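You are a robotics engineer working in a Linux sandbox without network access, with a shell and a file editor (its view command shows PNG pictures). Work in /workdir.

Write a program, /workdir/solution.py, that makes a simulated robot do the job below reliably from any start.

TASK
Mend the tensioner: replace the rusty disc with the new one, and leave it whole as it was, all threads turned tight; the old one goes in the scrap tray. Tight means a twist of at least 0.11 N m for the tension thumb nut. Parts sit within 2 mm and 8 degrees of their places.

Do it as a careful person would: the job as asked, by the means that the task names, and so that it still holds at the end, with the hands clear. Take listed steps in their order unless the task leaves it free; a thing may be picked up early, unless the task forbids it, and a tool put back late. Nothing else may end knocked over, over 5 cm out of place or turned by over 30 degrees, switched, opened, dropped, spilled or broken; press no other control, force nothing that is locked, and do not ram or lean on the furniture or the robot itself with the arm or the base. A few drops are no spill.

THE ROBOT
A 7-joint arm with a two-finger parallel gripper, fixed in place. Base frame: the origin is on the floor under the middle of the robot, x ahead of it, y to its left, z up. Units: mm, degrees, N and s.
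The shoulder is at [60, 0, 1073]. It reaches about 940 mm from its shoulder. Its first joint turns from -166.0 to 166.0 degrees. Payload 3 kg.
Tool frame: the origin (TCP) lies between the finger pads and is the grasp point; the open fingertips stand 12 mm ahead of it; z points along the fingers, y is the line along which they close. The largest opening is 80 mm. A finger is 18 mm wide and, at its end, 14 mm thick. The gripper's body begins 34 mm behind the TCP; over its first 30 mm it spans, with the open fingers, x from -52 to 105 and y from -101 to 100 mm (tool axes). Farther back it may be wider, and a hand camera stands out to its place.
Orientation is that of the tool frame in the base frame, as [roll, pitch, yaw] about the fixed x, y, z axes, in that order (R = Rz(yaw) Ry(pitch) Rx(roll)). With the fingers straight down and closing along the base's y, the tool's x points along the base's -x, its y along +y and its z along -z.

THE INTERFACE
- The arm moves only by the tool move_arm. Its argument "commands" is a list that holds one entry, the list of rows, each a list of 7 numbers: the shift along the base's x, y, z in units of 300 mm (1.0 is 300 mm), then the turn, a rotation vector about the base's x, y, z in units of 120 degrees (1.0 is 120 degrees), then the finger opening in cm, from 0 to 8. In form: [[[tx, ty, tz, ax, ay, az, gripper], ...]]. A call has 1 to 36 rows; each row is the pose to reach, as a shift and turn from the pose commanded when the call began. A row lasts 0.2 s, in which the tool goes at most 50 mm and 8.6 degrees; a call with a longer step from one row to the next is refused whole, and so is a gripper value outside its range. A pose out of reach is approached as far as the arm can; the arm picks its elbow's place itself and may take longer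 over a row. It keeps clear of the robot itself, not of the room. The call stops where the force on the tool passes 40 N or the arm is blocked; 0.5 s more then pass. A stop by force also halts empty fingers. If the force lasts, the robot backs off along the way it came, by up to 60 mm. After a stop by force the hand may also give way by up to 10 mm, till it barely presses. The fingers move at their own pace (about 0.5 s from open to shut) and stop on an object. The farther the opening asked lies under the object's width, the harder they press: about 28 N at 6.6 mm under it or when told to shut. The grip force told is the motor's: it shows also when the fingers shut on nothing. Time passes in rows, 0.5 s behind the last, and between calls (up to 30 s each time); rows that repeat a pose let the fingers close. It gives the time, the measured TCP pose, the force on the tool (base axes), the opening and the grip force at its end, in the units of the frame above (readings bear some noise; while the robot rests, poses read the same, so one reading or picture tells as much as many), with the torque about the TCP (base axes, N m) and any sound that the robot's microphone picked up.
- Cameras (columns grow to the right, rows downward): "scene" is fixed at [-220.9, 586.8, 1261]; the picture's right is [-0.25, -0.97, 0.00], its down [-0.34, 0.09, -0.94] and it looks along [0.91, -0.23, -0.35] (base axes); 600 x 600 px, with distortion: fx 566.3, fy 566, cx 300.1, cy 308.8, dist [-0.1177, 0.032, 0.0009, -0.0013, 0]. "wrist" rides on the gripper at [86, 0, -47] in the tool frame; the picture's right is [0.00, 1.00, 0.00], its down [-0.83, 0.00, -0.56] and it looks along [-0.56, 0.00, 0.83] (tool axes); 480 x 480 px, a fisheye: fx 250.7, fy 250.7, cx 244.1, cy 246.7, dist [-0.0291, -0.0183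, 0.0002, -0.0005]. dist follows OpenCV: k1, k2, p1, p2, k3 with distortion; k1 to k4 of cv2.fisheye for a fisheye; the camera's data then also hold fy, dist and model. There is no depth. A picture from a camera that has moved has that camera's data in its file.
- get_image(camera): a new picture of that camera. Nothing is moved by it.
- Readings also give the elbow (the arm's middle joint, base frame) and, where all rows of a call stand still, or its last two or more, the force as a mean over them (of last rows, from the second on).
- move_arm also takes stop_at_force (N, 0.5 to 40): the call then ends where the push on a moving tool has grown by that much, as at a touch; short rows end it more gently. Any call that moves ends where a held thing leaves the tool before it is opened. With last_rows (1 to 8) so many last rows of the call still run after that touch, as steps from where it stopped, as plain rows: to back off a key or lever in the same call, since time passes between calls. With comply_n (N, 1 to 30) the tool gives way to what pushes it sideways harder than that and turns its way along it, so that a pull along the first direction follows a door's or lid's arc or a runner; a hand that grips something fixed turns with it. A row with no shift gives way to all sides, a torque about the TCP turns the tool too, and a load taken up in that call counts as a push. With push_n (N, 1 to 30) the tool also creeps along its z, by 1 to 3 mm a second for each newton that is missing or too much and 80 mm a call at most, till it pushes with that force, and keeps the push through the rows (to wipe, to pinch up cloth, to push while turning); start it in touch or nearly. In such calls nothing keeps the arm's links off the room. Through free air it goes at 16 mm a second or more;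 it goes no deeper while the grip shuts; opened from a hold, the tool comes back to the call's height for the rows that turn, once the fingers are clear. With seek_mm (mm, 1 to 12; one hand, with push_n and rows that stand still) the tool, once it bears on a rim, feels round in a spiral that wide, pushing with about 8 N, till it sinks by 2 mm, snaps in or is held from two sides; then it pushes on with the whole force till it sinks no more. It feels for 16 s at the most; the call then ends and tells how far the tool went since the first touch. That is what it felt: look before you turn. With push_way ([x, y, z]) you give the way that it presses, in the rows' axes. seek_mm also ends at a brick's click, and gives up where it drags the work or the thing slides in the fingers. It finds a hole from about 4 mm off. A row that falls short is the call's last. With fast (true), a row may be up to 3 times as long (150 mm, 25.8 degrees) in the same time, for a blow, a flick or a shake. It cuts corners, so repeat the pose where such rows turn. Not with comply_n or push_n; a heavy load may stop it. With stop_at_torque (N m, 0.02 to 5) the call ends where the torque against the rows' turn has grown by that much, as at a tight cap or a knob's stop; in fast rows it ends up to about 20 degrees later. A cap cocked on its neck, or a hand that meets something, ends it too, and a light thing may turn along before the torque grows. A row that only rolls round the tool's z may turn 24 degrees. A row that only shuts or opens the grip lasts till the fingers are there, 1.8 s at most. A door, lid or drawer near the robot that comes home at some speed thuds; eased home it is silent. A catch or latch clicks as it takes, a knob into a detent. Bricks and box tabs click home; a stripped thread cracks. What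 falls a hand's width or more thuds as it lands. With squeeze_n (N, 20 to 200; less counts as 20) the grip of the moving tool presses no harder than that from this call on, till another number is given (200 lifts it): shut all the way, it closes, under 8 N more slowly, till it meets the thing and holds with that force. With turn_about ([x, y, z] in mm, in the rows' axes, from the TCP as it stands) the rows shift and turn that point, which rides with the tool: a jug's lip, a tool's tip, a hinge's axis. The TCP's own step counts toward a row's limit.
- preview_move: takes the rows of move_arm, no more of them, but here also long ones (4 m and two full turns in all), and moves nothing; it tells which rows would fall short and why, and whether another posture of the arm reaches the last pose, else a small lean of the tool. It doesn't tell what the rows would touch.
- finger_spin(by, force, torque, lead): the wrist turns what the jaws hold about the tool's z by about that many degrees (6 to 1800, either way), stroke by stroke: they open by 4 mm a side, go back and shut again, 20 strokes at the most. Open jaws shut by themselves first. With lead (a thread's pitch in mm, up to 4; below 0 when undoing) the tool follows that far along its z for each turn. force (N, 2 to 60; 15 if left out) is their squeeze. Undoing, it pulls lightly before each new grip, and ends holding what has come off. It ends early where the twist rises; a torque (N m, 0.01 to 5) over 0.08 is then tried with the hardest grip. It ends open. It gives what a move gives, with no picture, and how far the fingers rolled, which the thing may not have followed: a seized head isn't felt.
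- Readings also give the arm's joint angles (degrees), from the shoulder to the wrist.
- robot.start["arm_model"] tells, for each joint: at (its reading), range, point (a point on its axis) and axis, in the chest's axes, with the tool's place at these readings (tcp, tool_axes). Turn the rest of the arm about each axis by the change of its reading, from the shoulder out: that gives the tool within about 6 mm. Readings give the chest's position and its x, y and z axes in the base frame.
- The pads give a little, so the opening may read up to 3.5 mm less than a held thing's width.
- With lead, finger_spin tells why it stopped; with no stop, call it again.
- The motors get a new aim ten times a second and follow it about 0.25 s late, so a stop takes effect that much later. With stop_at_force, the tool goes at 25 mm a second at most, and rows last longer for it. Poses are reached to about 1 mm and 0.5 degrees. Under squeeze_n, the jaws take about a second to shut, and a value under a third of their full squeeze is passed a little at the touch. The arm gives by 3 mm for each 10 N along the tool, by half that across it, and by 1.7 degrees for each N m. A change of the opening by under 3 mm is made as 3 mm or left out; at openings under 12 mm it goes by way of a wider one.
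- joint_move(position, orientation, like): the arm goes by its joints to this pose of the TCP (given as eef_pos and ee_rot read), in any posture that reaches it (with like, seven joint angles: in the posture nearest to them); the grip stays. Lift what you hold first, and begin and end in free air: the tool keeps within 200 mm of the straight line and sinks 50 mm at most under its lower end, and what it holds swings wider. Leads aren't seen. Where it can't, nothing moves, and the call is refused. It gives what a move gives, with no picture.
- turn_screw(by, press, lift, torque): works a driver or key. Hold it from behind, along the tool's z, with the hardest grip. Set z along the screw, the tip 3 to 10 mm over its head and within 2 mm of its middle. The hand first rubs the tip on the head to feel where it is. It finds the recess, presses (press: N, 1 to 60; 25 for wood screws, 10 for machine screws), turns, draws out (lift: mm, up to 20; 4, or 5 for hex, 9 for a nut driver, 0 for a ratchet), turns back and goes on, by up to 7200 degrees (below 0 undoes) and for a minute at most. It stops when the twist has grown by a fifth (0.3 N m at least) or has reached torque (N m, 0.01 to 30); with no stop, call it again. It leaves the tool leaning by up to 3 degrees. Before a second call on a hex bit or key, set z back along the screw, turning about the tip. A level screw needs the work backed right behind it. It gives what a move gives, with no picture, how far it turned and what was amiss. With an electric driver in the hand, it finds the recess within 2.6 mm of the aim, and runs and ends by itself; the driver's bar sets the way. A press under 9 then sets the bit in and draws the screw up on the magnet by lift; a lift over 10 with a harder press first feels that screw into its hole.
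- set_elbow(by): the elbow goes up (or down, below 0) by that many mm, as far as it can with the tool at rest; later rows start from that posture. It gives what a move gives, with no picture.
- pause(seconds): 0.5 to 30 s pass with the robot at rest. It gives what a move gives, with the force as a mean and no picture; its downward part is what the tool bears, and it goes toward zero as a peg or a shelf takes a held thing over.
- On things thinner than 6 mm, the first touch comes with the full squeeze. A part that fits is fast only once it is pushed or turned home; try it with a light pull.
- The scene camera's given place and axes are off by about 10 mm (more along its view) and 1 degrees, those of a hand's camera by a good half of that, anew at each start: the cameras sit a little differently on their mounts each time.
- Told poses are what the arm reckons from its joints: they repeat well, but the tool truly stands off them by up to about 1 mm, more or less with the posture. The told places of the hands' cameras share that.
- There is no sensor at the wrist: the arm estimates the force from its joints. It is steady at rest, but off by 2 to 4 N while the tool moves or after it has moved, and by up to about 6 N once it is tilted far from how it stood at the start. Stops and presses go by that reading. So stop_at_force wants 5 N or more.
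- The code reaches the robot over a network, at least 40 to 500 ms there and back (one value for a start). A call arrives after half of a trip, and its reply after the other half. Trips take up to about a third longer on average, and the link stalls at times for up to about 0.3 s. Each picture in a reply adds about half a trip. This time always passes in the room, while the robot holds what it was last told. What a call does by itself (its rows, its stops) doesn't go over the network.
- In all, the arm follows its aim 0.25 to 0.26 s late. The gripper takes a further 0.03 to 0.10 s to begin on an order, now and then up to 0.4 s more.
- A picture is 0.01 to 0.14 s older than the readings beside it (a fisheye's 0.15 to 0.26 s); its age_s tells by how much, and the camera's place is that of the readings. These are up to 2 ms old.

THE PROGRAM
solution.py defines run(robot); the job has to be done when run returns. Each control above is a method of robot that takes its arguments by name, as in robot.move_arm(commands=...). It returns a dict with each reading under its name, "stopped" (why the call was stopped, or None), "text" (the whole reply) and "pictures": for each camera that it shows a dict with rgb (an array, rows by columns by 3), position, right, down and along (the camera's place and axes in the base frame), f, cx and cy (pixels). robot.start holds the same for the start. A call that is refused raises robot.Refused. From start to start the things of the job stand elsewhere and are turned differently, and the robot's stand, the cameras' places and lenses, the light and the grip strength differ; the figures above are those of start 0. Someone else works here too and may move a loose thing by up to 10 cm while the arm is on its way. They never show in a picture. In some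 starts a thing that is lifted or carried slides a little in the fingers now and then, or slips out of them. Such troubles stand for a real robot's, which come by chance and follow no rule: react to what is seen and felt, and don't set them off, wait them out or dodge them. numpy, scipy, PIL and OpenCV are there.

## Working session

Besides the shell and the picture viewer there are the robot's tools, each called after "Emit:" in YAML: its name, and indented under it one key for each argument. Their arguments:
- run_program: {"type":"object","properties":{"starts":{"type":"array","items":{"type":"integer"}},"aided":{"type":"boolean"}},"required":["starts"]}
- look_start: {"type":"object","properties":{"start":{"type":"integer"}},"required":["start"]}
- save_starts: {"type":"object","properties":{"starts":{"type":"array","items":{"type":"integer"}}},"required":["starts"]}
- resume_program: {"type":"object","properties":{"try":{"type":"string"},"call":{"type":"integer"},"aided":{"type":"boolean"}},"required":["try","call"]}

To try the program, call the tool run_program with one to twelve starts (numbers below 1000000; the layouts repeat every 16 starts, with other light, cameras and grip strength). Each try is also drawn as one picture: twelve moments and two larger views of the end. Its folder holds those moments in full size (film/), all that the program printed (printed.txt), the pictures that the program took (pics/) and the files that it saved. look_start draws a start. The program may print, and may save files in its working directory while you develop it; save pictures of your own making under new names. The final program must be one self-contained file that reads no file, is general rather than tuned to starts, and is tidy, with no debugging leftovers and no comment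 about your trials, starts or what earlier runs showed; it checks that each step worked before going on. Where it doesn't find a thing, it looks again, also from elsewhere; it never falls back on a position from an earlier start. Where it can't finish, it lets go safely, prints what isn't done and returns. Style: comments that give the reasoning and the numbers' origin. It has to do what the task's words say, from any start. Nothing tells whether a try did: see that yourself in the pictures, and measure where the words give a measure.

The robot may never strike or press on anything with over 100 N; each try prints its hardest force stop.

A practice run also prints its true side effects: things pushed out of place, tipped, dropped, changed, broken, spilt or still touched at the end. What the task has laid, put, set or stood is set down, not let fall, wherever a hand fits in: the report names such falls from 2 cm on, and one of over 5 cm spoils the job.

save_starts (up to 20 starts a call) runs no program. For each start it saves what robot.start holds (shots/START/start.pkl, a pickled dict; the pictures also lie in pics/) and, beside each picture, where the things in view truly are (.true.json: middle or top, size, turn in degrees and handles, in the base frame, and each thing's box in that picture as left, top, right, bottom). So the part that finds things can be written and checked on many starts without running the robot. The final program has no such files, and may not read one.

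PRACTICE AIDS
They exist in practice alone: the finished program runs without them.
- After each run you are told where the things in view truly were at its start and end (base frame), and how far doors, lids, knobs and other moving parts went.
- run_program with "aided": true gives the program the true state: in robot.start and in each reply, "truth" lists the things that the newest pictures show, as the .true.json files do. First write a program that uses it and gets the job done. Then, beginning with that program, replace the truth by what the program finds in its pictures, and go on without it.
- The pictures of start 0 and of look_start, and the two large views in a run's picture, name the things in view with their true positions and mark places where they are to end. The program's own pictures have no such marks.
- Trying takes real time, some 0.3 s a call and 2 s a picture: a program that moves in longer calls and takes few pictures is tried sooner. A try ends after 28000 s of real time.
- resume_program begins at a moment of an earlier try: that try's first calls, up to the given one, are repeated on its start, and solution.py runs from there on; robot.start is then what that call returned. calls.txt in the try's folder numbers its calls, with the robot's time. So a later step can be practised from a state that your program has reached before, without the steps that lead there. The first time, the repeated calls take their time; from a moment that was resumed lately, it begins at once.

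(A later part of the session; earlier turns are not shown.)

```bash
cd /workdir; sed -n 420,800p dev/core.py
```

```text
def hand_points(opening):
    """Points at most 10 mm apart on the hand's underside, in tool axes."""
    flats = [(x0, x1, -half, half, -behind) for x0, x1, half, behind in HAND]
    for side in 1, -1:          # a finger is 18 wide and 14 thick at its tip, and thicker farther up
        flats += [(-9, 9, side * opening / 2, side * (opening / 2 + thick), z) for thick, z in ((14, 12), (24, -12))]
    return np.array([(x, y, z) for x0, x1, y0, y1, z in flats
                     for x in np.linspace(x0, x1, int(abs(x1 - x0) / 10) + 2)
                     for y in np.linspace(y0, y1, int(abs(y1 - y0) / 10) + 2)])


def depth(lean):
    """How far below the TCP the leaning hand reaches."""
    return -pointing_down(0, lean).apply(hand_points(0))[:, 2].min()


class Arm:
    """Moves to absolute poses, and notices when a held part is gone."""

    def __init__(self, robot):
        self.robot = robot
        self.wrist_range = robot.start['arm_model']['range'][6]
        self.opening = min(robot.start['gripper_width'], 80)
        self.held, self.lean = None, 0.0
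        self.note(robot.start)

    def note(self, reply, tracked=False):
        """Take in a reply; tells whether the tool is at its `aim`, the commanded pose that rows count from."""
        self.reply = reply
        self.position = np.array(reply['eef_pos'], float)
        self.yaw = reply['ee_rot'][2]
        self.width = reply['gripper_width']
        facing = Rotation.from_euler('xyz', reply['ee_rot'], degrees=True)
        arrived = tracked and not reply['stopped']
        if arrived:
            shift, turn = self.position - self.aim, facing * self.facing.inv()
            arrived = np.linalg.norm(shift) < 3.5 and np.degrees(turn.magnitude()) < 2.5
        if arrived:             # the aim isn't told; readings, good to 1 mm, just keep it from drifting
            self.aim, self.facing = self.aim + 0.2 * shift, turn ** 0.2 * self.facing
        else:                   # a call that ends early leaves the aim where the tool is
            self.aim, self.facing = self.position, facing
        if self.held and self.width < self.opening + 1.5:
            self.held = None
            raise Slipped
        return arrived

    def send(self, rows, **options):
        rows = [[*map(float, row), self.opening / 10] for row in rows]
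        return self.robot.move_arm(commands=[rows], **options)

    def turn_to(self, yaw):
        """The turn to this yaw that the last joint has room for."""
        turn = wrapped(yaw - self.yaw)
        joint = self.reply['joint angles'][6] - turn
        low, high = self.wrist_range
        return turn + 360 * (joint > high) - 360 * (joint < low)

    def move(self, *way, yaw=None, lean=None, step=None, guard=None):
        """Go through the points of `way`, turning to `yaw` and `lean`, or till a force of `guard` is met.

        Tells whether it got to the end.
        """
        step = step or (20 if self.held else 35)        # mm a row; a part that slips at speed would tumble away
        points = [self.aim]
        for target in way:
            count = int(np.ceil(np.linalg.norm(target - points[-1]) / step))
            # The arm lags by a row, so a repeated row keeps it from cutting the corner.
            points += list(np.linspace(points[-1], target, count + 1)[1:]) + [target] * (not guard)
        points = [self.aim] + [within_reach(point) for point in points[1:]]
        yaw_now = self.yaw if yaw is None else yaw - self.turn_to(yaw)
        turn = 0 if yaw is None else yaw - yaw_now
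        lean_now, self.lean = -self.reply['ee_rot'][1], self.lean if lean is None else lean
        count = max(len(points) - 1, int(np.ceil(np.hypot(turn, self.lean - lean_now) / 7)), 1)
        shares = np.arange(1, count + 1) / count
        stations = np.stack([np.interp(shares, np.linspace(0, 1, len(points)), c) for c in np.transpose(points)], -1)
        # A call takes 36 rows, and its rotation vectors must stay under half a turn.
        for rows in np.array_split(np.arange(count), max(np.ceil(count / 36), np.ceil(abs(turn) / 172))):
            facings = [pointing_down(yaw_now + turn * share, lean_now + (self.lean - lean_now) * share)
                       for share in shares[rows]]
            turns = [(facing * self.facing.inv()).as_rotvec(degrees=True) for facing in facings]
            reply = self.send(np.c_[(stations[rows] - self.aim) / 300, np.array(turns) / 120],
                              **({'stop_at_force': guard} if guard else {}))
            self.aim, self.facing = stations[rows[-1]], facings[-1]
            if not self.note(reply, tracked=True):
                return False
        return True

    def go(self, *way, **options):
        """A move through free air."""
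        if not self.move(*way, **options):
            raise Blocked("the arm can't get through")

    def feel_down(self, target, step, expected=-np.inf):
        """Go down till something is touched.  The force is noisy, so a touch above `expected` must repeat itself."""
        last = np.inf
        while not self.move(target, step=step, guard=TOUCH) and expected < self.position[2] < last - 1:
            last, step = self.position[2], min(step, 2)

    def squeeze(self, force):
        self.note(self.send(np.zeros((3, 6)), squeeze_n=force), tracked=True)

    def open(self, opening):
        self.held, self.opening = None, min(opening, 80)
        self.squeeze(FIRM)

    def grip(self, part):
        """Close on a part; tells whether the width is the part's."""
        # 7 mm under the width gives the full force, yet the jaws can't clamp the post if the part slips out.
        self.open(max(part.width - 7, 12.2))
        if abs(self.width - part.width) < 1.8:
            self.held = part
        return self.held is part

    def push(self, **options):
        """Press down lightly, till the part sinks no more."""
        self.note(self.send(np.zeros((5, 6)), push_n=5, **options))

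    def spin(self, by, **options):
        """Turn the nut; returns how far the fingers rolled."""
        self.held = None
        self.note(self.robot.finger_spin(by=by, lead=PITCH * np.sign(by), **options))
        self.opening = self.width
        return abs(self.reply['fingers rolled'])

    def picture(self):
        self.robot.pause(seconds=0.5)       # a picture is up to 0.26 s old, and must show the arm at rest
        return self.robot.get_image(camera='wrist')['pictures']['wrist']


# ---------------------------------------------------------------- the job

class Job:
    def __init__(self, robot):
        self.robot = robot
        self.arm = Arm(robot)
        self.wood, self.mount = WOOD_TONE, np.zeros(6)
        self.block = self.tray = None   # poses; the block's z is the bench's
        self.yaw = None                 # the hand's: square to the block, the camera towards the robot
        self.plan = self.to_clutter = self.to_tall = None
        self.lies = {}                  # where each part that is off the post was last seen
        self.bumps = []                 # where fingertips have met something that isn't on the map
        self.nut_foot = NUT.seat
        self.hang = FINGERTIP           # from the TCP down to the held part's foot

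    def steps(self):
        yield 'find the tensioner', self.find_tensioner
        yield 'find the new disc and the scrap tray', self.find_supplies
        for part in NUT, SPRING, WASHER, DISC:
            yield f'take off the {part.name}', lambda part=part: self.bring(part, self.set_aside)
        yield 'lay the rusty disc in the scrap tray', self.scrap
        for part in NEW, DISC, WASHER, SPRING:
            yield f'fit the {part.name}', lambda part=part: self.bring(part, self.thread_on)
        yield 'screw the thumb nut on tight', self.screw_on

    # -- looking

    def look(self):
        return View(self.arm.picture(), self.wood, self.mount)

    def over(self, spot, height):
        return np.r_[spot[:2], self.block[2] + height]

    def ahead(self, along, left):
        """A shift in the hand's working directions: away from the robot, and to its left."""
        return spun(np.array([-along, -left, 0.0]), self.yaw)

    def rise(self, height):
        self.arm.go(np.r_[self.arm.aim[:2], max(height, self.arm.aim[2])], lean=0)

    def look_down_on(self, spot, yaw):
        """A picture from above everything.  The camera leans forward, so the hand stands 60 mm short."""
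        height = BENCH + SURVEY
        self.rise(height)
        self.arm.go(np.r_[spot[:2], height] + spun(np.array([60.0, 0, 0]), yaw), yaw=yaw)
        return self.look()

    def come_down(self):
        """From above everything to cruising height, over the post, where there is room for the hand."""
        self.arm.go(self.over(self.block, SURVEY), self.over(self.block, CRUISE))

    def sight_block(self):
        """Find the block roughly: where the first pictures suggest, else all along the arm's reach."""
        views = [View(picture) for picture in self.robot.start['pictures'].values()]
        floor_plan = np.r_[SHOULDER[:2], BENCH]
        spots = [pose for view in views for pose in find_box(view, BLOCK, floor_plan, 900)
                 if 300 < apart(pose, SHOULDER) < 900]
        spots += [floor_plan + spun(np.array([650.0, 0, 0]), bearing) for bearing in (0, 35, 70, 100, -35, -70)]
        for spot in spots:
            yaw = 180 + np.degrees(np.arctan2(*(spot[:3] - SHOULDER)[1::-1]))
            view = self.look_down_on(spot, yaw)
            pose = sight_box(view, TENSIONER, np.r_[spot[:2], BENCH], any_height=True)
            if pose is not None:
                bearing = 180 + np.degrees(np.arctan2(*(pose[:3] - SHOULDER)[1::-1]))
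                self.yaw = bearing + wrapped(pose[3] - bearing, 90)
                around = view.read(view.project(turned((70, 0), (85, 0), (100, 0)) + pose[:3]))[:, :2]
                wood = around[np.linalg.norm(around, axis=1) < 0.2]
                self.wood = self.wood + (np.median(wood, axis=0) if len(wood) else 0)
                self.block = np.r_[pose[:2], BENCH, pose[3]]
                return View(view.camera, self.wood)
        raise Stuck('no tensioner in sight')

    def calibrate(self):
        """Fit the camera's mount on block and nut: turns about the post fix its axis, shifts the camera's aim."""
        self.mount = np.zeros(6)
        views, sightings = [self.sight_block()], []
        for left, height, turn in ((0, 210, 0), (0, 210, 170), (0, CRUISE, 170), (0, CRUISE, 85),
                                   (0, CRUISE, -85), (70, 200, 0), (0, CRUISE, 0)):
            self.arm.go(self.over(self.block, height) + self.ahead(0, left), yaw=self.yaw + turn)
            views.append(self.look())
            sightings.append(sight_box(views[-1], [BLOCK], self.block, any_height=True, yaw=self.block[3]))
            if sightings[-1] is None or apart(sightings[-1], self.block) > 45:     # more than the mount explains
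                return False
            if len(sightings) > 1:
                self.block, mount = rough_mount(views[1:], sightings)
        self.block, mount, match = fit(views, [BLOCK], self.block, [1, 1, 0, 1], mount, (12, 6, 3))
        if match < 0.4:
            return False        # the views disagree: the block has been moved meanwhile
        # Pictures can't tell a high bench from a low camera, but a touch can.
        self.block[2] = self.touch_nut() - NUT_TOP
        self.block, self.mount, match = fit(views, TENSIONER, self.block, [1, 1, 0, 1], mount, (6, 4, 2.5))
        return match > 0.3 and abs(self.block[2] - BENCH) < 10

    def find_tensioner(self):
        if not any(self.calibrate() for _ in range(TRIES)):
            raise Stuck("the pictures don't agree on the tensioner's place")

    def touch_nut(self):
        """The height of the nut's top, felt with the shut fingertips."""
        self.arm.open(0)
        self.arm.go(self.over(self.block, NUT_TOP + FINGERTIP + 12))
        self.arm.feel_down(self.over(self.block, NUT_TOP + FINGERTIP - 14), 1.5)
        top = self.arm.position[2] - FINGERTIP
        self.rise(self.block[2] + CRUISE)
        self.arm.open(NUT.width + 15)
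        return top

    def refit(self, view, shape, pose):
        """The block's or the tray's pose in a new view: near the last one, or wherever else it shows."""
        if pose is not None:
            near, _, match = fit([view], [shape], pose, [1, 1, 0, 1])
            if match > 0.6:
                return near
        return sight_box(view, [shape], self.block)

    def survey(self):
        """Map the bench afresh."""
        for along, left in (0, 0), (0, 150), (0, -150):
            view = self.look_down_on(self.block[:3] + self.ahead(along, left), self.yaw)
            block, tray = self.refit(view, BLOCK, self.block), self.refit(view, TRAY, self.tray)
            if block is not None and tray is not None:
                self.block, self.tray = block, tray
                self.plan = Plan(view, block)
                self.to_clutter = self.plan.gaps(~self.plan.bare())
                self.to_tall = self.plan.gaps(self.plan.tall(tray))
                self.come_down()
                return view
        raise Stuck('the tensioner or the scrap tray is out of sight')

    def find_supplies(self):
        """Nothing is taken apart before the spare has been seen."""
        self.survey()
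        self.lies[NEW] = self.block[:3]
        if not self.locate(NEW):
            raise Stuck('no new disc in sight')

    def hover_over_post(self):
        """Come to rest right over the post.  The block stands loose, so its place is taken anew each time."""
        for _ in range(TRIES):
            self.travel(self.block, CRUISE)
            block = self.refit(self.look(), BLOCK, self.block)
            if block is None or apart(block, self.block) > 10:
                self.survey()
                continue
            self.block = block
            if apart(block, self.arm.position) < 4:
                return
        raise Stuck("the tensioner's place can't be fixed")

    def inspect(self, part, spot):
        """Look at a spot from above and from near by; returns how the part lies there, if it does."""
        yaw = self.roomiest_yaw(part, spot)
        if apart(spot, SHOULDER) > reach_at(spot[2] + FINGERTIP) or self.room(part, spot + CRUISE * UP, yaw) < -2:
            return None
        beyond = spot - spun(np.array([70.0, 0, 0]), yaw)      # the hand there has its camera over the spot
        self.travel(beyond if self.room(part, beyond + CRUISE * UP, yaw) > 3 else spot, CRUISE, yaw)
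        views, scores = [self.look()], {}
        for guess in guesses_at(part, spot):
            guess.refine(views, (12, 6))
            at_spot = guess.pose
            if guess.refine(views, (6, 3), 'xyz') > 0.5 and -25 < guess.pose[2] - self.block[2] < 40:
                scores[guess] = guess.match + 0.1 * (guess.tilt == 0)
                guess.pose = (guess.pose + at_spot) / 2     # its size alone gives the height only to 15 mm
        if not scores:
            return None
        self.travel(max(scores, key=scores.get).pose, NUT_TOP - PALM + 6, yaw)     # the hand still clears the post
        views.append(self.look())
        for guess in scores:
            guess.refine(views[1:], (14, 7), 'z')
            scores[guess] += guess.refine(views, (7, 4, 2.5), 'xyz')
            # Two views give the height to 1 mm, enough to tell what the part rests on.
            levels = self.block[2] + (np.array([TRAY_FLOOR]) if self.in_tray(guess.pose) else LEVELS)
            level = levels[np.abs(levels - guess.pose[2]).argmin()]
            if abs(level - guess.pose[2]) < 4:
                guess.pose[2] = level
            scores[guess] += guess.refine(views[1:], (6, 2.5))
        # The three matches of a true guess add up to 2.4 or more, if nothing hides the part.
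        return max((guess for guess, score in scores.items() if guess.match > 0.65 and (score > 2.2 or not guess.tilt)
                    and guess.shading_agrees(views[1])), key=scores.get, default=None)

    def suspects(self, part):
        """Where the part may be: its last place, then like patches in views from high up, nearest first."""
        last = self.lies[part]
        if apart(last, self.block) > 25:
            yield last
        for along, left in (0, 0), (0, 150), (0, -150), (130, 0), (0, 300):
            view = self.look_down_on(last + self.ahead(along, left), self.yaw)
            plan = Plan(view, self.block + np.r_[8 * UP, 0], cell=1.5)
            # In the plan, the post and what it carries lie stretched out away from the camera.
            post = [self.over(self.block, height) - view.eye for height in range(10, int(NUT_TOP), 10)]
            taken = [view.eye + ray * (plan.pose[2] - view.eye[2]) / ray[2] for ray in post]
            taken += [spot for other, spot in self.lies.items() if other is not part]
            spots = [pose for pose, _ in plan.patches(part.shapes[0].colour, 100, 1600)
                     if min(apart(pose, other) for other in taken) > 20]
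            for spot in sorted(spots, key=lambda spot: apart(spot, last)):
                best = max(guesses_at(part, spot), key=lambda guess: guess.refine([view], (5, 3, 2)))
                if best.match > 0.6:
                    self.come_down()
                    yield best.pose[:3]
                    self.travel(self.block, CRUISE)

    def locate(self, part):
        """Find a part that is off the post, and end with the hand above it."""
        for spot in self.suspects(part):
            found = self.inspect(part, spot)
            if found:
                self.lies[part] = found.pose[:3]
                return found
        return None

    # -- planning

    def room(self, part, feet, yaw, lean=0.0, play=PLAY):
        """The least gap between the hand and other things, with the open fingers around a part on these feet."""
        points = feet[..., None, :3] + depth(lean) * UP + pointing_down(yaw, lean).apply(hand_points(part.width + play))
        from_post = apart(points, self.block)
        # Each obstacle is a column: the distance from its side, and its top.
        columns = [(self.plan.value(self.to_tall, points) / 2.5, np.inf),       # marked down, as the map is rough
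                   (from_post - 17, SPRING.seat), (from_post - 10, NUT_TOP),
                   (outside(points, self.block, BLOCK_SIZE), LEVELS[-1]),
                   (np.abs(outside(points, self.tray, TRAY_INSIDE + 4)) - 2, TRAY.points[:, 2].max())]
        columns += [(apart(points, foot) - other.width / 2 - 2, foot[2] - self.block[2] + 18)
                    for other, foot in self.lies.items() if other is not part]
        columns += [(apart(points, bump) - 5, bump[2] - self.block[2]) for bump in self.bumps]
        return np.min([np.maximum(side, points[..., 2] - self.block[2] - top).min(-1) for side, top in columns], 0)

    def in_tray(self, points, margin=0.0):
        return outside(points, self.tray, TRAY_INSIDE) < -margin

    def yaws(self):
        return self.yaw + np.arange(-90, 166, 15.0)

    def ease(self, part, feet, yaw, play=PLAY):
        """How good a yaw is: 7 mm of room are plenty, and turning far from the working yaw costs accuracy."""
        return np.minimum(self.room(part, feet, yaw, play=play), 7) - 0.012 * abs(yaw - self.yaw)

    def roomiest_yaw(self, part, foot):
        return max(self.yaws(), key=lambda yaw: self.ease(part, foot, yaw))

    def free_spot(self, part, stances):
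        """Bare bench near the tensioner, with room for the open fingers (37 mm) and the hand at each yaw and lean."""
        spots = self.plan.points[::5, ::5].reshape(-1, 3)
        gap = self.plan.value(self.to_clutter, spots)
        for other in self.lies.values():
            gap = np.minimum(gap, apart(spots, other) - 17)
        spare_reach = reach_at(self.block[2]) - apart(spots, SHOULDER)
        # Someone may push the part 10 cm, and it should still be in reach then, and clear of tall things.
        score = (10 * np.minimum(gap, 45) + np.minimum(spare_reach, 100) - apart(spots, self.block)
                 + np.minimum(self.plan.value(self.to_tall, spots), 150))
        for best in np.argsort(-score):
            if gap[best] > 30 and spare_reach[best] > 10:
                if all(self.room(part, spots[best], *stance) > 7 for stance in stances):
```

```bash
cd /workdir; sed -n 800,1125p dev/core.py
```

```text
                if all(self.room(part, spots[best], *stance) > 7 for stance in stances):
                    return spots[best]
        raise Stuck('no free place on the bench')

    def tray_spot(self):
        """Spot and yaw with the fingers, opened a little, clear of the tray's walls, and the hand of its neighbours."""
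        shifts = np.array([(x, y, TRAY_FLOOR) for x in range(-30, 31, 3) for y in range(-21, 22, 3)], float)
        spots = placed(shifts, self.tray)
        spots = spots[apart(spots, SHOULDER) < reach_at(self.block[2] + FINGERTIP)]
        if not len(spots):
            raise Stuck('the scrap tray is out of reach')
        scores = [self.ease(RUSTY, spots, yaw, 7) - 0.06 * apart(spots, self.tray) for yaw in self.yaws()]
        best_yaw, best = np.unravel_index(np.argmax(scores), np.shape(scores))
        return spots[best], self.yaws()[best_yaw]

    # -- handling

    def travel(self, spot, height, yaw=None):
        """Up, across and down.  The hand turns only over the post, where its sweep is known to be free."""
        yaw = self.yaw if yaw is None else yaw
        if self.arm.lean:
            self.rise(self.block[2] + CRUISE)
        way = [self.over(self.arm.aim, CRUISE)] if self.arm.aim[2] < self.block[2] + CRUISE - 5 else []
        if abs(wrapped(yaw - self.arm.yaw)) > 10:
            if way or apart(self.arm.aim, self.block) > 5:
                self.arm.go(*way, self.over(self.block, CRUISE))
            self.arm.go(self.over(self.block, CRUISE), yaw=yaw)
            way = []
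        way += [self.over(spot, CRUISE)] + [self.over(spot, height)] * (height != CRUISE)
        self.arm.go(*way, yaw=yaw)

    def bring(self, part, deliver, yaw=None):
        """Take a part from wherever it is and deliver it, starting over if it gets away."""
        for _ in range(3 * TRIES):
            try:
                if part in self.lies:
                    self.pick_up(part)
                elif not self.arm.held and deliver == self.thread_on:       # it may be in its place already
                    self.hover_over_post()
                    if self.leave_on_post(part):
                        return
                elif not self.arm.held:
                    self.take_off(part, yaw)
                if self.arm.held and deliver(part):
                    return
            except Slipped:
                print(f'The {part.name} slipped out of the fingers.')
                if apart(self.arm.position, self.block) < 15:
                    self.lies.pop(part, None)       # most likely it is back on the post
                else:
                    self.lies[part] = self.over(self.arm.position, 0)
            except Blocked:
                self.survey()
        raise Stuck(f"the {part.name} can't be found, or won't go where it should")

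    def close_on(self, part, lowest, highest):
        """Lower the open fingers around the part, till they touch or the TCP is at `lowest`, and grip."""
        self.arm.feel_down(lowest, 3, expected=highest)
        if self.arm.position[2] < highest:
            if self.arm.position[2] > lowest[2] + 1.5:
                self.arm.go(self.arm.position + 0.4 * UP)       # so that the fingertips don't drag
            if self.arm.grip(part):
                return True
        self.arm.open(part.width + PLAY)
        return False

    def grip_on_post(self, part):
        """With the open hand on the post's axis, grip the stack's top part; tells whether it is this one."""
        foot = self.over(self.block, self.nut_foot if part is NUT else part.seat)
        for higher in 0, 0.8:       # too deep a grip takes the wider part below
            lowest = foot + (FINGERTIP + part.bite + higher) * UP
            if self.close_on(part, lowest, lowest[2] + 2):
                self.hang = self.arm.position[2] - foot[2]
                return True
            self.arm.go(lowest + 10 * UP)
        return False

    def take_off(self, part, yaw=None):
        """Lift a part off the post."""
        self.hover_over_post()
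        self.arm.open(part.width + PLAY + 3)
        if yaw is not None:
            self.travel(self.block, CRUISE, yaw)
        if not self.grip_on_post(part):
            self.lies[part] = self.block[:3]        # not on the post, so it has fallen beside it
            return
        if part is NUT:
            self.unscrew()
        self.arm.go(self.over(self.arm.aim, CRUISE), step=10)

    def pick_up(self, part):
        """Pick a part up from the bench, the tray or its peg; or first stand it up, if it has tipped over."""
        self.rise(self.block[2] + 65)
        self.arm.open(part.width + PLAY)
        found = self.locate(part)
        if not found:
            del self.lies[part]                     # it may have fallen onto the post
        elif found.tilt and part is not RUSTY:
            self.stand_up(part, found)
        else:
            self.grasp(part, self.yaws())

    def grasp(self, part, yaws, lean=0.0):
        """Grip a part that has just been located, at one of these yaws, and lift it a little."""
        foot = self.lies[part]
        # The hand's place is best known at the yaw that it has looked from, so it stays if there is room.
        yaw = max(yaws, key=lambda yaw: self.ease(part, foot, yaw) + 2 * (abs(wrapped(yaw - self.arm.yaw)) < 5))
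        if abs(wrapped(yaw - self.arm.yaw)) > 5:
            self.travel(foot, CRUISE, yaw)
        if lean:
            self.arm.go(foot + 80 * UP, lean=lean)
        # The deeper the grip, the safer: down to the ground, or on a peg's collar 5 mm below the part.
        ground = foot + depth(lean) * UP
        self.arm.feel_down(ground + 20 * UP, 5)
        if not self.close_on(part, ground - 5 * UP, ground[2] + 3):
            tips = np.outer([1, -1], [0, (part.width + PLAY) / 2 + 7, 0]) + FINGERTIP * UP
            self.bumps += list(self.arm.position + self.arm.facing.apply(tips))
            return False
        self.hang, self.bumps = self.arm.position[2] - foot[2], []
        del self.lies[part]
        self.arm.go(self.arm.aim + 20 * UP, step=5)     # slowly, till it is off any peg
        return True

    def stand_up(self, part, found):
        """Bring a part that has tipped over one step nearer to standing as it should."""
        def facing(yaws, period):
            """The yaws with the jaws across the part; with a period of 360, its top is on the camera's side, too."""
            return [yaw for yaw in yaws if found.tilt == 180 or abs(wrapped(yaw - found.pose[3], period)) <= 7.5]

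        lean = 0 if part is DISC else LEAN_IN       # a rim that lies on the bench is missed by leaning fingers
        yaws = [yaw for yaw in facing(self.yaws(), 360)
                if part is DISC or abs(yaw - self.yaw) <= 60 and self.room(part, found.pose, yaw, lean) > 3]
        if yaws:
            if self.grasp(part, yaws, lean):
                if part in (DISC, NEW):
                    self.pivot(part, lean)
                # Thus the arm leans towards the robot, out over the bench's edge.
                self.set_aside(part, self.yaw + 150, LEAN_OUT)
        elif self.grasp(part, facing(self.yaws(), 180)):
            # Lay it where there is room to lean, with its top towards the robot.
            self.set_aside(part, self.yaw + 165 * (not facing([self.arm.yaw], 360)), then=LEAN_IN)

    def pivot(self, part, lean):
        """Leaning alone doesn't get a disc past its edge, so its rim is pressed on the post's tip till it turns in the jaws."""
        self.hover_over_post()
        self.arm.go(lean=lean - 25)     # that side of the disc starts low, which keeps the push upright
        middle = self.arm.facing.apply([0, 0, FINGERTIP - 1])
        level = self.over(self.block, POST_TIP) + self.ahead(15, 0) - middle
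        self.arm.go(level + 14 * UP)
        self.arm.squeeze(20)
        # The dome meets the tip 6 mm sooner than the hollow does.
        self.arm.move(level - (8 if part is DISC else 2) * UP, step=1.2, guard=25)
        self.arm.move(self.arm.aim + 2 * UP + self.ahead(6, 0), step=3)     # off the post, whose thread could catch it
        self.arm.squeeze(FIRM)

    def set_down(self, part, spot):
        """From above a spot, lower the part till it bears and let go; tells whether it got there."""
        rest = spot + max(self.hang, FINGERTIP) * UP
        # A part that has slid in the fingers bears a few mm early; any earlier, something is in the way.
        highest = rest[2] + 9
        self.arm.go(rest + 28 * UP)
        self.arm.feel_down(rest + 9 * UP, 4)
        if self.arm.position[2] < highest + 2:
            self.arm.feel_down(rest - 5 * UP, 2, expected=rest[2] + 2)
        if self.arm.position[2] > highest:
            self.rise(self.block[2] + CRUISE)
            return False
        self.arm.open(self.arm.width + 6)
        self.lies[part] = spot
        self.arm.go(self.arm.aim + 50 * UP, step=12)
        return True

    def set_aside(self, part, yaw=None, lean=0.0, then=0.0):
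        """Set a part down on the bench, with room to take it again at the working yaw and the lean `then`."""
        yaw = self.yaw if yaw is None else yaw
        for _ in range(TRIES):
            spot = self.free_spot(part, {(yaw, 0), (yaw, lean), (self.yaw, then)})
            self.travel(spot, 90, yaw)
            view = self.look()
            ground = view.read(view.project(turned((8, 0), (16, 0), (24, 0)) + spot))[:, :2]
            if np.mean(np.linalg.norm(ground, axis=1) < 0.2) > 0.9:
                if lean:
                    self.arm.go(lean=lean)
                    self.hang = depth(lean) + 7.5       # so the hand's back stops just short of the bench
                if self.set_down(part, spot):
                    return not (lean or then) and self.locate(part) is not None
            self.survey()
        raise Stuck(f'no place to set the {part.name} down')

    def scrap(self):
        self.hover_over_post()
        self.survey()
        self.bring(RUSTY, self.lay_in_tray, self.tray_spot()[1])

    def lay_in_tray(self, part):
        for _ in range(TRIES):
            spot, yaw = self.tray_spot()
            self.travel(spot, CRUISE, yaw)
            # From this close the fingers hide half of the tray's outline.
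            tray, _, match = fit([self.look()], [TRAY], self.tray, [1, 1, 0, 1])
            laid = match > 0.3 and apart(tray, self.tray) < 5 and self.set_down(part, spot)
            self.travel(self.block, CRUISE)
            self.survey()
            if laid:
                found = self.locate(part)
                return found and self.in_tray(found.pose, part.width / 2 - 3)
        raise Stuck(f"the {part.name} can't be laid in the tray")

    def thread_on(self, part):
        """Lower a part over the post to its seat, or the nut to the start of the thread, and let go."""
        seat = THREAD_START if part is NUT else part.seat
        # A part that has slid in the fingers bears early, but one that rests on the post's tip earlier still.
        slack = 2.5 if part is NUT else 7.0
        yaw = self.arm.yaw          # as it was picked up, so that it goes on turned as it was
        for _ in range(2):
            self.hover_over_post()
            self.travel(self.block, CRUISE, yaw)
            # The palm stays off the post's tip, so a disc in a deep grip slides the last few mm by itself.
            home = self.over(self.block, max(seat + self.hang - 1.5, POST_TIP - PALM + 1.5))
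            self.arm.go(self.over(self.block, POST_TIP + self.hang + 8))
            self.arm.move(home, step=1.7, guard=TOUCH)
            # A push alone often gets it over the tip; feeling round for the hole then would only drag the block.
            for options in {}, {'seek_mm': 4}:
                if self.arm.position[2] > home[2] + slack + 1.5:
                    self.arm.push(**options)
            if self.arm.position[2] < home[2] + slack + 2.5:
                return self.leave_on_post(part)
            self.arm.go(self.over(self.arm.aim, CRUISE), step=10)
        self.set_aside(part)        # it sits askew in the fingers: grip it anew
        return False

    def leave_on_post(self, part):
        """Let go, and feel whether the part sits where it belongs."""
        self.arm.open(part.width + PLAY + 3)
        if part is NUT:
            self.nut_foot = THREAD_START
        self.arm.move(self.over(self.block, self.arm.position[2] - self.block[2] + 5))
        if not self.grip_on_post(part):
            self.lies[part] = self.block[:3]
            return False
        self.arm.open(part.width + PLAY + 3)
        if part is not NUT:
            self.arm.go(self.over(self.arm.aim, CRUISE), step=12)
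        return True

    # -- the thread

    def follow_nut(self, rolled):
        """Between runs of strokes, put the open hand back on the post's axis, level with the nut."""
        self.nut_foot = np.clip(self.nut_foot + rolled / 360 * PITCH, NUT.seat, THREAD_START)
        self.arm.go(self.over(self.block, self.nut_foot + FINGERTIP + NUT.bite), step=3)

    def unscrew(self):
        """Spin the nut off and end holding it.  It has six turns; if it takes more, the fingers are slipping."""
        for run in range(8):
            rolled = self.arm.spin(-720, force=20 if run < 4 else 45)
            if self.arm.width < NUT.width + 2:
                self.nut_foot = THREAD_START
                if not self.arm.grip(NUT):
                    self.arm.open(NUT.width + 15)
                    raise Slipped
                return
            self.follow_nut(rolled)
        raise Stuck("the thumb nut won't come off")

    def twist_borne(self):
        """Twist the nut a little further; the torque that goes as the jaws open is what the thread bore."""
        if not self.arm.grip(NUT):
            self.arm.open(NUT.width + 12)
            return 0.0
        self.arm.move(yaw=self.arm.yaw - 4)
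        loaded = self.arm.reply['ft_torque'][2]
        self.arm.open(NUT.width + 12)
        return loaded - self.arm.reply['ft_torque'][2]

    def tighten(self):
        """Run the nut down till it bears 0.16 N m: the 0.11 asked, and the reading's noise."""
        for _ in range(8):
            rolled = self.arm.spin(720, force=20, torque=0.2)
            stopped = self.arm.reply['stopped']
            self.follow_nut(-rolled)
            if stopped and any(self.twist_borne() > 0.16 for _ in range(3)):
                return True
        return False

    def screw_on(self):
        for _ in range(TRIES):
            self.bring(NUT, self.thread_on)
            tight = self.tighten()
            self.rise(self.block[2] + CRUISE)
            self.hover_over_post()
            # Back at its old height, the nut is square on its thread, with every part seated under it.
            top = self.touch_nut() - self.block[2]
            if tight and abs(top - NUT_TOP) < 1.5:
                return
            self.nut_foot = np.clip(top - NUT_TOP + NUT.seat, NUT.seat, THREAD_START)
            self.bring(NUT, self.set_aside)
        raise Stuck("the thumb nut won't seat tight")

    def withdraw(self):
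        """Set down whatever is held, and take the hand clear."""
        try:
            if self.arm.held:
                self.set_aside(self.arm.held)
        except (Stuck, Slipped):
            pass
        if not self.arm.held:
            self.arm.open(max(self.arm.width, 45))
        self.arm.move(np.r_[self.arm.aim[:2], max(self.arm.aim[2], BENCH + 220)], lean=0)


def run(robot):
    job = Job(robot)
    steps = list(job.steps())
    try:
        while steps:
            steps[0][1]()
            steps.pop(0)
        print('Done: the new disc is in, the nut is tight and the rusty disc lies in the tray.')
    except (Stuck, robot.Refused) as trouble:
        print(f'Stopped: {trouble}.  Not done: ' + '; '.join(name for name, _ in steps) + '.')
    job.withdraw()
```

```bash
cd /workdir; cat dev/wrap.py; cat dev/x_drop.py; for s in 22 24; do echo == $s; ls runs/031_start$s; grep -n -i -E "passed its limit|force" runs/031_start$s/log.txt | grep -v "stop_at_force\|squeeze" | cut -c1-260 | head; done
```

```text
# ================================================================ practice logging (not part of the final program)
import sys, time, traceback, functools
np.set_printoptions(precision=1, suppress=True, linewidth=220)
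LOG = None
def log(*a): print(*a, file=LOG)
NAMES = {'release washer': 'washer', 'beehive spring': 'spring', 'tension thumb nut': 'nut', 'rusty disc': 'rusty', 'tensioner block': 'block', 'pegboard': 'board', 'tensioner leaflet': 'leaflet'}
PLAIN = ('clock', 'eef', 'ee_rot', 'wrist_f', 'ft_t', 'gripper_w', 'finger_f', 'joint', 'elbow', 'chest', 'mean f', 'fingers rolled', 'strokes')
class Spy:
    def __init__(s, robot):
        s.r = robot; s.start = robot.start; s.Refused = robot.Refused; s.n = 0; s.last = {}; s.pics = 0; s.reply = robot.start; s.rel = {}; s.watch(robot.start)
    def key(s, t):
        n = t['name']
        if n == 'disc':
            return 'new' if t['tilt'] > 90 else 'disc'
        if n == 'scrap tray': return 'tray' if 'centre' in t else None
        return NAMES.get(n)
    def watch(s, r):
        done = set()
        for t in r.get('truth') or []:
            k = s.key(t)
            if not k or 'centre' not in t: continue
            if k in done: k += '2'
            done.add(k)
            c = np.array(t['centre']); rel = c - s.reply['eef_pos']
            if np.linalg.norm(rel) < 13 and s.reply['finger_force'] > 3 and k not in ('tray', 'block'):
                rel = np.r_[rel, t['tilt']]
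                if k not in s.rel or np.abs(rel - s.rel[k]).max() > 1.6: log('      T inhand', k, rel); s.rel[k] = rel
            elif k not in s.last or np.linalg.norm(c - s.last[k]['centre']) > 1.8 or k in s.rel or abs(t['tilt'] - s.last[k]['tilt']) > 3:
                log('      T', k, c, 'yaw', t['yaw'], 'tilt', t['tilt']); s.rel.pop(k, None)
            s.last[k] = t
    def __getattr__(s, name):
        def call(**k):
            s.n += 1
            r = getattr(s.r, name)(**k)
            if name == 'get_image': s.pics += 1; log(f'    #{s.n} picture {s.pics}')
            else:
                s.reply = r
                o = {a: b for a, b in k.items() if a != 'commands'}
                if name != 'pause': log(f"    #{s.n} t={r['clock']} {name[:6]} {len(k['commands'][0]) if 'commands' in k else ''} {o or ''} p={r['eef_pos']} r={r['ee_rot']} ez={r['elbow'][2]:.0f} w={r['gripper_width']} F={r['wrist_force']} Tz={r['ft_torque'][2]}", r.get('fingers rolled', ''), (r['stopped'] or '')[:90])
                for l in r['text'].split('\n'):
                    if l.strip() and not l.startswith(PLAIN) and 'as much as was asked' not in l and 'camera' not in l and 'stops so far' not in l and 'picture' not in l and not (r['stopped'] and r['stopped'][:30] in l): log('      TEXT', l[:170])
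            s.watch(r); return r
        return call
def short(v):
    if isinstance(v, Part): return v.name
    if isinstance(v, Guess): return f'{v.pose[:3]} tilt {v.tilt} head {v.pose[3] % 360:.0f} match {v.match:.2f}'
    if isinstance(v, set): return '.'
    if isinstance(v, (Shape, View)) or callable(v): return '.'
    if isinstance(v, (tuple, list)): return '(' + ' '.join(map(short, v)) + ')'
    if isinstance(v, (float, np.floating)): return f'{v:.2f}'
    return str(v)
def traced(name, f, enter):
    @functools.wraps(f)
    def g(*a, **k):
        if enter: log('>', name, *[short(v) for v in a[1:]])
        v = f(*a, **k)
        if v is not None: log('  <', name, short(v))
        return v
    return g
for _n in 'calibrate touch_nut survey hover_over_post inspect locate bring take_off pick_up grasp stand_up pivot set_down set_aside lay_in_tray thread_on leave_on_post unscrew twist_borne tighten withdraw'.split():
    if hasattr(Job, _n): setattr(Job, _n, traced(_n, getattr(Job, _n), True))
for _n in 'free_spot tray_spot refit close_on'.split():
    if hasattr(Job, _n): setattr(Job, _n, traced(_n, getattr(Job, _n), False))
_fit = fit
def fit(views, shapes, *a, **k):
    v = _fit(views, shapes, *a, **k)
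    if shapes[0] in (BLOCK, TRAY): log('  < fit', short(v))
    return v
_refine = Guess.refine
def refine(s, views, reaches, along='xy'):
    m = _refine(s, views, reaches, along)
    if len(views) == 2: s.both = m; s.z = s.pose[2]
    if reaches == (6, 2.5) and m > 0.6: log('    G', short(s), f'both {s.both:.2f} z {s.z:.1f}')
    return m
Guess.refine = refine
real_run = run
def run(robot):
    global LOG
    LOG = open('log.txt', 'w', buffering=1)
    try: real_run(Spy(robot))
    except Exception: log(traceback.format_exc()); raise
    log('cpu', time.process_time())

# ---------------------------------------------------------------- practice only: let parts slip at random
RATE = 0.012
JOB = []
_init = Job.__init__
def _keep(self, robot): _init(self, robot); JOB.append(self)
Job.__init__ = _keep
class Clumsy:
    def __init__(s, robot):
        s.r = robot; s.start = robot.start; s.Refused = robot.Refused
        s.rng = np.random.default_rng(int(robot.start['pictures']['wrist']['rgb'].sum()))
    def __getattr__(s, name): return getattr(s.r, name)
    def move_arm(s, commands, **k):
        arm = JOB[0].arm; rows = [list(r) for r in commands[0]]
        if arm.held and 'squeeze_n' not in k and 'push_n' not in k and arm.position[2] > 0:
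            hits = np.flatnonzero(s.rng.random(len(rows)) < RATE * (0.15 if k else 1))
            if len(hits) and np.abs(rows[-1][:3]).max() > 0.01:
                n = hits[0]; rows = rows[:n + 2]; shut = rows[0][6]
                for r in rows[n:]: r[6] = (arm.width + 7) / 10
                log('      DROP', arm.held.name, 'near', arm.aim + 300 * np.array(rows[n][:3]) - JOB[0].block[:3])
                s.r.move_arm(commands=[rows])
                s.r.pause(seconds=0.5)
                r = dict(s.r.move_arm(commands=[[[0] * 6 + [shut]] * 3])); r['stopped'] = 'the held thing left the tool'
                return r
        return s.r.move_arm(commands=commands, **k)
_real = real_run
def real_run(robot): _real(Clumsy(robot))
== 22
calls.txt
film
film.png
log.txt
pics
printed.txt
solution.py
119:    #54 t=129.9 finger  {'by': -720, 'lead': np.float64(-1.0), 'force': 20} p=[435.5, 576.9, 932.3] r=[-179.8, -0.2, 44.7] ez=1275 w=38.5 F=[-0.2, -0.1, 0.9] Tz=-0.08 -720.0 
122:    #56 t=189.2 finger  {'by': -720, 'lead': np.float64(-1.0), 'force': 20} p=[434.5, 576.4, 933.8] r=[179.7, -0.2, 44.6] ez=1273 w=38.5 F=[-0.4, 2.0, 1.2] Tz=-0.03 -720.0 
125:    #58 t=249.1 finger  {'by': -720, 'lead': np.float64(-1.0), 'force': 20} p=[434.9, 576.3, 936.3] r=[179.8, -0.1, 45.0] ez=1272 w=38.5 F=[-0.3, 0.5, 2.6] Tz=0.06 -720.0 
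128:    #60 t=267.6 finger  {'by': -720, 'lead': np.float64(-1.0), 'force': 20} p=[434.1, 576.7, 941.4] r=[179.9, -0.1, 95.1] ez=1262 w=24.4 F=[-0.9, 1.6, -0.2] Tz=-0.05 -230.0 it has come off its thread and is still held
615:    #340 t=745.8 finger  {'by': 720, 'lead': np.float64(1.0), 'force': 20, 'torque': 0.2} p=[433.9, 576.3, 933.8] r=[-179.6, -0.5, -136.1] ez=1292 w=38.5 F=[-0.6, 1.1, 2.6] Tz=-0.09 720.0 
618:    #342 t=796.4 finger  {'by': 720, 'lead': np.float64(1.0), 'force': 20, 'torque': 0.2} p=[433.6, 575.8, 932.2] r=[-179.7, -0.5, -136.3] ez=1292 w=38.5 F=[0.2, 0.9, 2.8] Tz=0.08 720.0 
621:    #344 t=847.1 finger  {'by': 720, 'lead': np.float64(1.0), 'force': 20, 'torque': 0.2} p=[434.4, 576.5, 929.3] r=[-179.5, -0.1, -136.5] ez=1291 w=38.5 F=[0.6, -0.8, 2.1] Tz=0.15 720.0 
624:    #346 t=860.1 finger  {'by': 720, 'lead': np.float64(1.0), 'force': 20, 'torque': 0.2} p=[434.4, 576.4, 929.4] r=[-180.0, 0.2, -150.5] ez=1293 w=38.5 F=[0.1, 0.5, 1.4] Tz=-0.13 1.0 the twist at the wrist rose to the torque asked for
== 24
calls.txt
film
film.png
log.txt
pics
printed.txt
solution.py
119:    #54 t=136.1 finger  {'by': -720, 'lead': np.float64(-1.0), 'force': 20} p=[505.7, 647.6, 932.5] r=[-180.0, 0.6, 44.5] ez=1167 w=38.5 F=[0.0, -2.0, -0.1] Tz=0.03 -720.0 
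122:    #56 t=195.7 finger  {'by': -720, 'lead': np.float64(-1.0), 'force': 20} p=[505.2, 647.5, 934.1] r=[179.9, -0.8, 44.8] ez=1178 w=38.5 F=[-0.8, -0.9, -0.3] Tz=-0.13 -720.0 
125:    #58 t=255.6 finger  {'by': -720, 'lead': np.float64(-1.0), 'force': 20} p=[505.3, 647.7, 935.9] r=[179.9, -0.7, 44.6] ez=1177 w=38.5 F=[0.0, -1.6, -0.7] Tz=0.02 -720.0 
128:    #60 t=273.5 finger  {'by': -720, 'lead': np.float64(-1.0), 'force': 20} p=[505.2, 647.8, 942.0] r=[179.6, -0.1, 74.6] ez=1173 w=24.5 F=[0.6, -1.2, -1.8] Tz=-0.11 -210.0 it has come off its thread and is still held
149:    #73 t=311.0 finger  {'by': -720, 'lead': np.float64(-1.0), 'force': 20} p=[506.4, 647.2, 940.4] r=[180.0, 0.2, 74.8] ez=1169 w=25.1 F=[0.3, -1.5, -1.2] Tz=-0.16 -211.0 it has come off its thread and is still held
386:    #204 t=526.8 move_a 3  p=[391.6, 705.3, 857.6] r=[180.0, 0.1, -135.5] ez=1166 w=22.9 F=[-0.2, -1.9, 0.3] Tz=-0.06  stopped in row 1: the force on the tool passed its limit at 40 N (the readings are from af
598:    #338 t=786.3 finger  {'by': 720, 'lead': np.float64(1.0), 'force': 20, 'torque': 0.2} p=[506.9, 648.8, 934.4] r=[179.7, -0.3, -135.4] ez=1176 w=39.5 F=[-0.2, -1.5, -0.8] Tz=0.04 720.0 
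600:    #340 t=837.1 finger  {'by': 720, 'lead': np.float64(1.0), 'force': 20, 'torque': 0.2} p=[506.9, 648.5, 932.8] r=[-180.0, -0.5, -136.5] ez=1174 w=40.4 F=[0.2, -2.3, 0.4] Tz=0.02 720.0 
602:    #342 t=887.6 finger  {'by': 720, 'lead': np.float64(1.0), 'force': 20, 'torque': 0.2} p=[506.9, 648.7, 929.7] r=[-179.5, 0.4, -136.8] ez=1179 w=39.4 F=[-0.2, -1.0, -1.4] Tz=-0.06 720.0 
604:    #344 t=904.9 finger  {'by': 720, 'lead': np.float64(1.0), 'force': 20, 'torque': 0.2} p=[508.1, 649.3, 930.3] r=[180.0, 0.2, -144.9] ez=1177 w=39.5 F=[-0.4, -0.9, -0.6] Tz=-0.07 63.0 the twist at the wrist rose to the torque asked for
```

```bash
cd /workdir; sed -n 360,400p runs/031_start24/log.txt | cut -c1-230; echo; grep -n "40 N" runs/031_start22/log.txt | cut -c1-260; cat runs/031_start22/printed.txt
```

```text
    G [565.1 527.  824.7] tilt 0 head 0 match 0.92 both 0.75 z 825.2
    G [563.7 525.5 824.7] tilt 180 head 0 match 0.92 both 1.00 z 821.0
  < inspect [563.7 525.5 824.7] tilt 180 head 0 match 0.92
  < locate [563.7 525.5 824.7] tilt 180 head 0 match 0.92
  < lay_in_tray True
> bring new disc .
> pick_up new disc
    #191 t=507.9 move_a 1  p=[565.0, 527.7, 903.8] r=[180.0, 0.1, -135.5] ez=1248 w=36.7 F=[1.2, -2.0, 0.2] Tz=-0.12  
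    #192 t=509.4 move_a 3 {'squeeze_n': 60.0} p=[565.0, 527.7, 903.8] r=[180.0, 0.0, -135.5] ez=1248 w=41.7 F=[1.1, -2.1, 0.2] Tz=-0.12  
> locate new disc
> inspect new disc [390.7 705.5 840.7]
    #193 t=512.6 move_a 12  p=[419.0, 711.3, 960.4] r=[-179.9, 0.0, -135.5] ez=1154 w=41.7 F=[0.8, -2.0, -0.3] Tz=-0.04  
    #195 picture 37
    #196 t=515.9 move_a 5  p=[390.2, 704.7, 903.4] r=[180.0, 0.0, -135.5] ez=1187 w=41.7 F=[0.3, -2.4, 0.6] Tz=0.06  
    #198 picture 38
    G [391.3 705.3 840.7] tilt 0 head 0 match 1.00 both 1.00 z 842.0
    G [389.8 703.6 840.7] tilt 180 head 0 match 0.64 both 1.00 z 837.9
  < inspect [391.3 705.3 840.7] tilt 0 head 0 match 1.00
  < locate [391.3 705.3 840.7] tilt 0 head 0 match 1.00
> grasp new disc [134.5 149.5 164.5 179.5 194.5 209.5 224.5 239.5 254.5 269.5 284.5 299.5 314.5 329.5 344.5 359.5 374.5 389.5]
    #199 t=519.6 move_a 7 {'stop_at_force': 7.0} p=[391.1, 704.8, 873.3] r=[180.0, 0.1, -135.5] ez=1174 w=41.7 F=[0.0, -2.1, 0.1] Tz=-0.01  
    #200 t=522.1 move_a 9 {'stop_at_force': 7.0} p=[391.8, 705.2, 848.1] r=[180.0, 0.0, -135.5] ez=1162 w=41.7 F=[-0.3, -1.7, 0.5] Tz=0.09  
    #201 t=523.6 move_a 3 {'squeeze_n': 60.0} p=[391.8, 705.2, 848.2] r=[180.0, 0.1, -135.5] ez=1162 w=29.9 F=[-0.1, -1.9, 1.1] Tz=0.07  
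  < close_on True
      DROP new disc near [-115.8   56.6   32.2]
    #202 t=524.7 move_a 2  p=[391.6, 705.2, 857.3] r=[180.0, 0.0, -135.5] ez=1166 w=36.9 F=[1.0, -2.5, -2.1] Tz=-0.06  
    #204 t=526.8 move_a 3  p=[391.6, 705.3, 857.6] r=[180.0, 0.1, -135.5] ez=1166 w=22.9 F=[-0.2, -1.9, 0.3] Tz=-0.06  stopped in row 1: the force on the tool passed its limit at 40 N (the readings are from af
> pick_up new disc
    #205 t=527.9 move_a 2  p=[391.4, 705.4, 886.0] r=[180.0, 0.1, -135.5] ez=1179 w=22.9 F=[0.1, -1.5, -1.9] Tz=-0.03  
    #206 t=529.4 move_a 3 {'squeeze_n': 60.0} p=[391.4, 705.4, 886.1] r=[180.0, 0.1, -135.5] ez=1179 w=41.9 F=[0.1, -1.4, -1.9] Tz=-0.02  
> locate new disc
> inspect new disc [391.6 705.3 820.7]
    #207 t=532.0 move_a 9  p=[507.7, 648.7, 960.4] r=[180.0, 0.0, -135.5] ez=1181 w=41.9 F=[-0.7, -2.3, -0.1] Tz=-0.08  
    #208 t=533.3 move_a 3  p=[506.9, 648.7, 961.2] r=[-180.0, 0.1, -150.5] ez=1183 w=41.9 F=[0.8, -1.5, -0.6] Tz=0.01  
    #209 t=535.0 move_a 5  p=[433.2, 703.6, 960.9] r=[-180.0, 0.0, -150.4] ez=1155 w=41.9 F=[0.6, -2.5, -0.8] Tz=-0.12  
    #211 picture 39
    #212 t=538.4 move_a 6  p=[393.4, 705.9, 903.7] r=[-180.0, 0.0, -150.4] ez=1184 w=41.9 F=[0.6, -3.0, -0.4] Tz=-0.03  
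    #214 picture 40
    G [391.4 704.6 840.7] tilt 0 head 0 match 1.00 both 1.00 z 841.1
  < inspect [391.4 704.6 840.7] tilt 0 head 0 match 1.00
  < locate [391.4 704.6 840.7] tilt 0 head 0 match 1.00

390:    #211 t=502.5 move_a 9 {'stop_at_force': 7.0} p=[377.3, 449.7, 832.5] r=[179.9, 0.0, -135.5] ez=1329 w=41.5 F=[0.4, 1.1, 1.8] Tz=-0.08  stopped in row 9: the force on the tool passed its limit at 40 N (the readings are from af
The washer slipped out of the fingers.
The spring slipped out of the fingers.
The thumb nut slipped out of the fingers.
Done: the new disc is in, the nut is tight and the rusty disc lies in the tray.
```

```bash
cd /workdir; sed -n 372,402p runs/031_start22/log.txt | cut -c1-250; grep -n "T block" runs/031_start29/log.txt | cut -c1-120
```

```text
  < leave_on_post True
  < thread_on True
> bring good disc .
> pick_up good disc
    #202 t=490.0 move_a 1  p=[433.3, 576.4, 960.0] r=[179.9, 0.0, -135.5] ez=1301 w=44.5 F=[0.5, 0.7, 0.0] Tz=-0.03  
    #203 t=491.2 move_a 3 {'squeeze_n': 60.0} p=[434.6, 576.4, 959.7] r=[179.9, 0.0, -135.5] ez=1300 w=41.5 F=[0.6, 1.1, 1.4] Tz=0.02  
> locate good disc
> inspect good disc [377.3 449.7 820.1]
    #204 t=492.7 move_a 4  p=[427.4, 498.6, 959.8] r=[179.8, 0.0, -135.5] ez=1343 w=41.5 F=[-0.3, 1.8, 2.7] Tz=-0.09  
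    #206 picture 39
    #207 t=495.8 move_a 6  p=[377.0, 450.3, 902.9] r=[179.9, -0.1, -135.5] ez=1357 w=41.5 F=[-0.3, 1.3, 3.0] Tz=0.02  
    #209 picture 40
    G [377.2 449.7 820.1] tilt 0 head 0 match 1.00 both 0.85 z 819.7
    G [376.9 449.4 824.2] tilt 180 head 0 match 1.00 both 0.83 z 824.2
  < inspect [377.2 449.7 820.1] tilt 0 head 0 match 1.00
  < locate [377.2 449.7 820.1] tilt 0 head 0 match 1.00
> grasp good disc [134.6 149.6 164.6 179.6 194.6 209.6 224.6 239.6 254.6 269.6 284.6 299.6 314.6 329.6 344.6 359.6 374.6 389.6]
    #210 t=500.1 move_a 11 {'stop_at_force': 7.0} p=[377.0, 450.1, 851.7] r=[179.9, -0.1, -135.5] ez=1338 w=41.5 F=[0.9, 0.8, 2.7] Tz=0.03  
    #211 t=502.5 move_a 9 {'stop_at_force': 7.0} p=[377.3, 449.7, 832.5] r=[179.9, 0.0, -135.5] ez=1329 w=41.5 F=[0.4, 1.1, 1.8] Tz=-0.08  stopped in row 9: the force on the tool passed its limit at 40 N (the readings are from af
    #212 t=503.5 move_a 2  p=[377.3, 449.7, 832.5] r=[179.9, 0.0, -135.5] ez=1329 w=41.5 F=[0.4, 1.0, 1.8] Tz=-0.07  
    #213 t=504.9 move_a 3 {'squeeze_n': 60.0} p=[377.3, 449.7, 832.5] r=[179.9, 0.0, -135.5] ez=1329 w=29.5 F=[0.5, 1.0, 1.8] Tz=-0.08  
      T inhand disc [-0.3  0.3 -9.5  0. ]
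  < close_on True
    #214 t=506.4 move_a 5  p=[377.4, 450.1, 852.4] r=[179.9, -0.1, -135.5] ez=1338 w=29.5 F=[1.0, 0.2, 0.8] Tz=-0.11  
  < grasp True
> thread_on good disc
> hover_over_post
    #215 t=510.0 move_a 15  p=[434.5, 576.9, 960.2] r=[179.9, 0.0, -135.5] ez=1300 w=29.5 F=[0.1, 1.3, 0.2] Tz=-0.03  
    #217 picture 41
  < fit ([434.4 576.9 820.1 135.1] [0. 0. 0. 0. 0. 0.] 0.86)
  < refit [434.4 576.9 820.1 135.1]
10:      T block [506. 647. 874.] yaw -45.0 tilt 0
```

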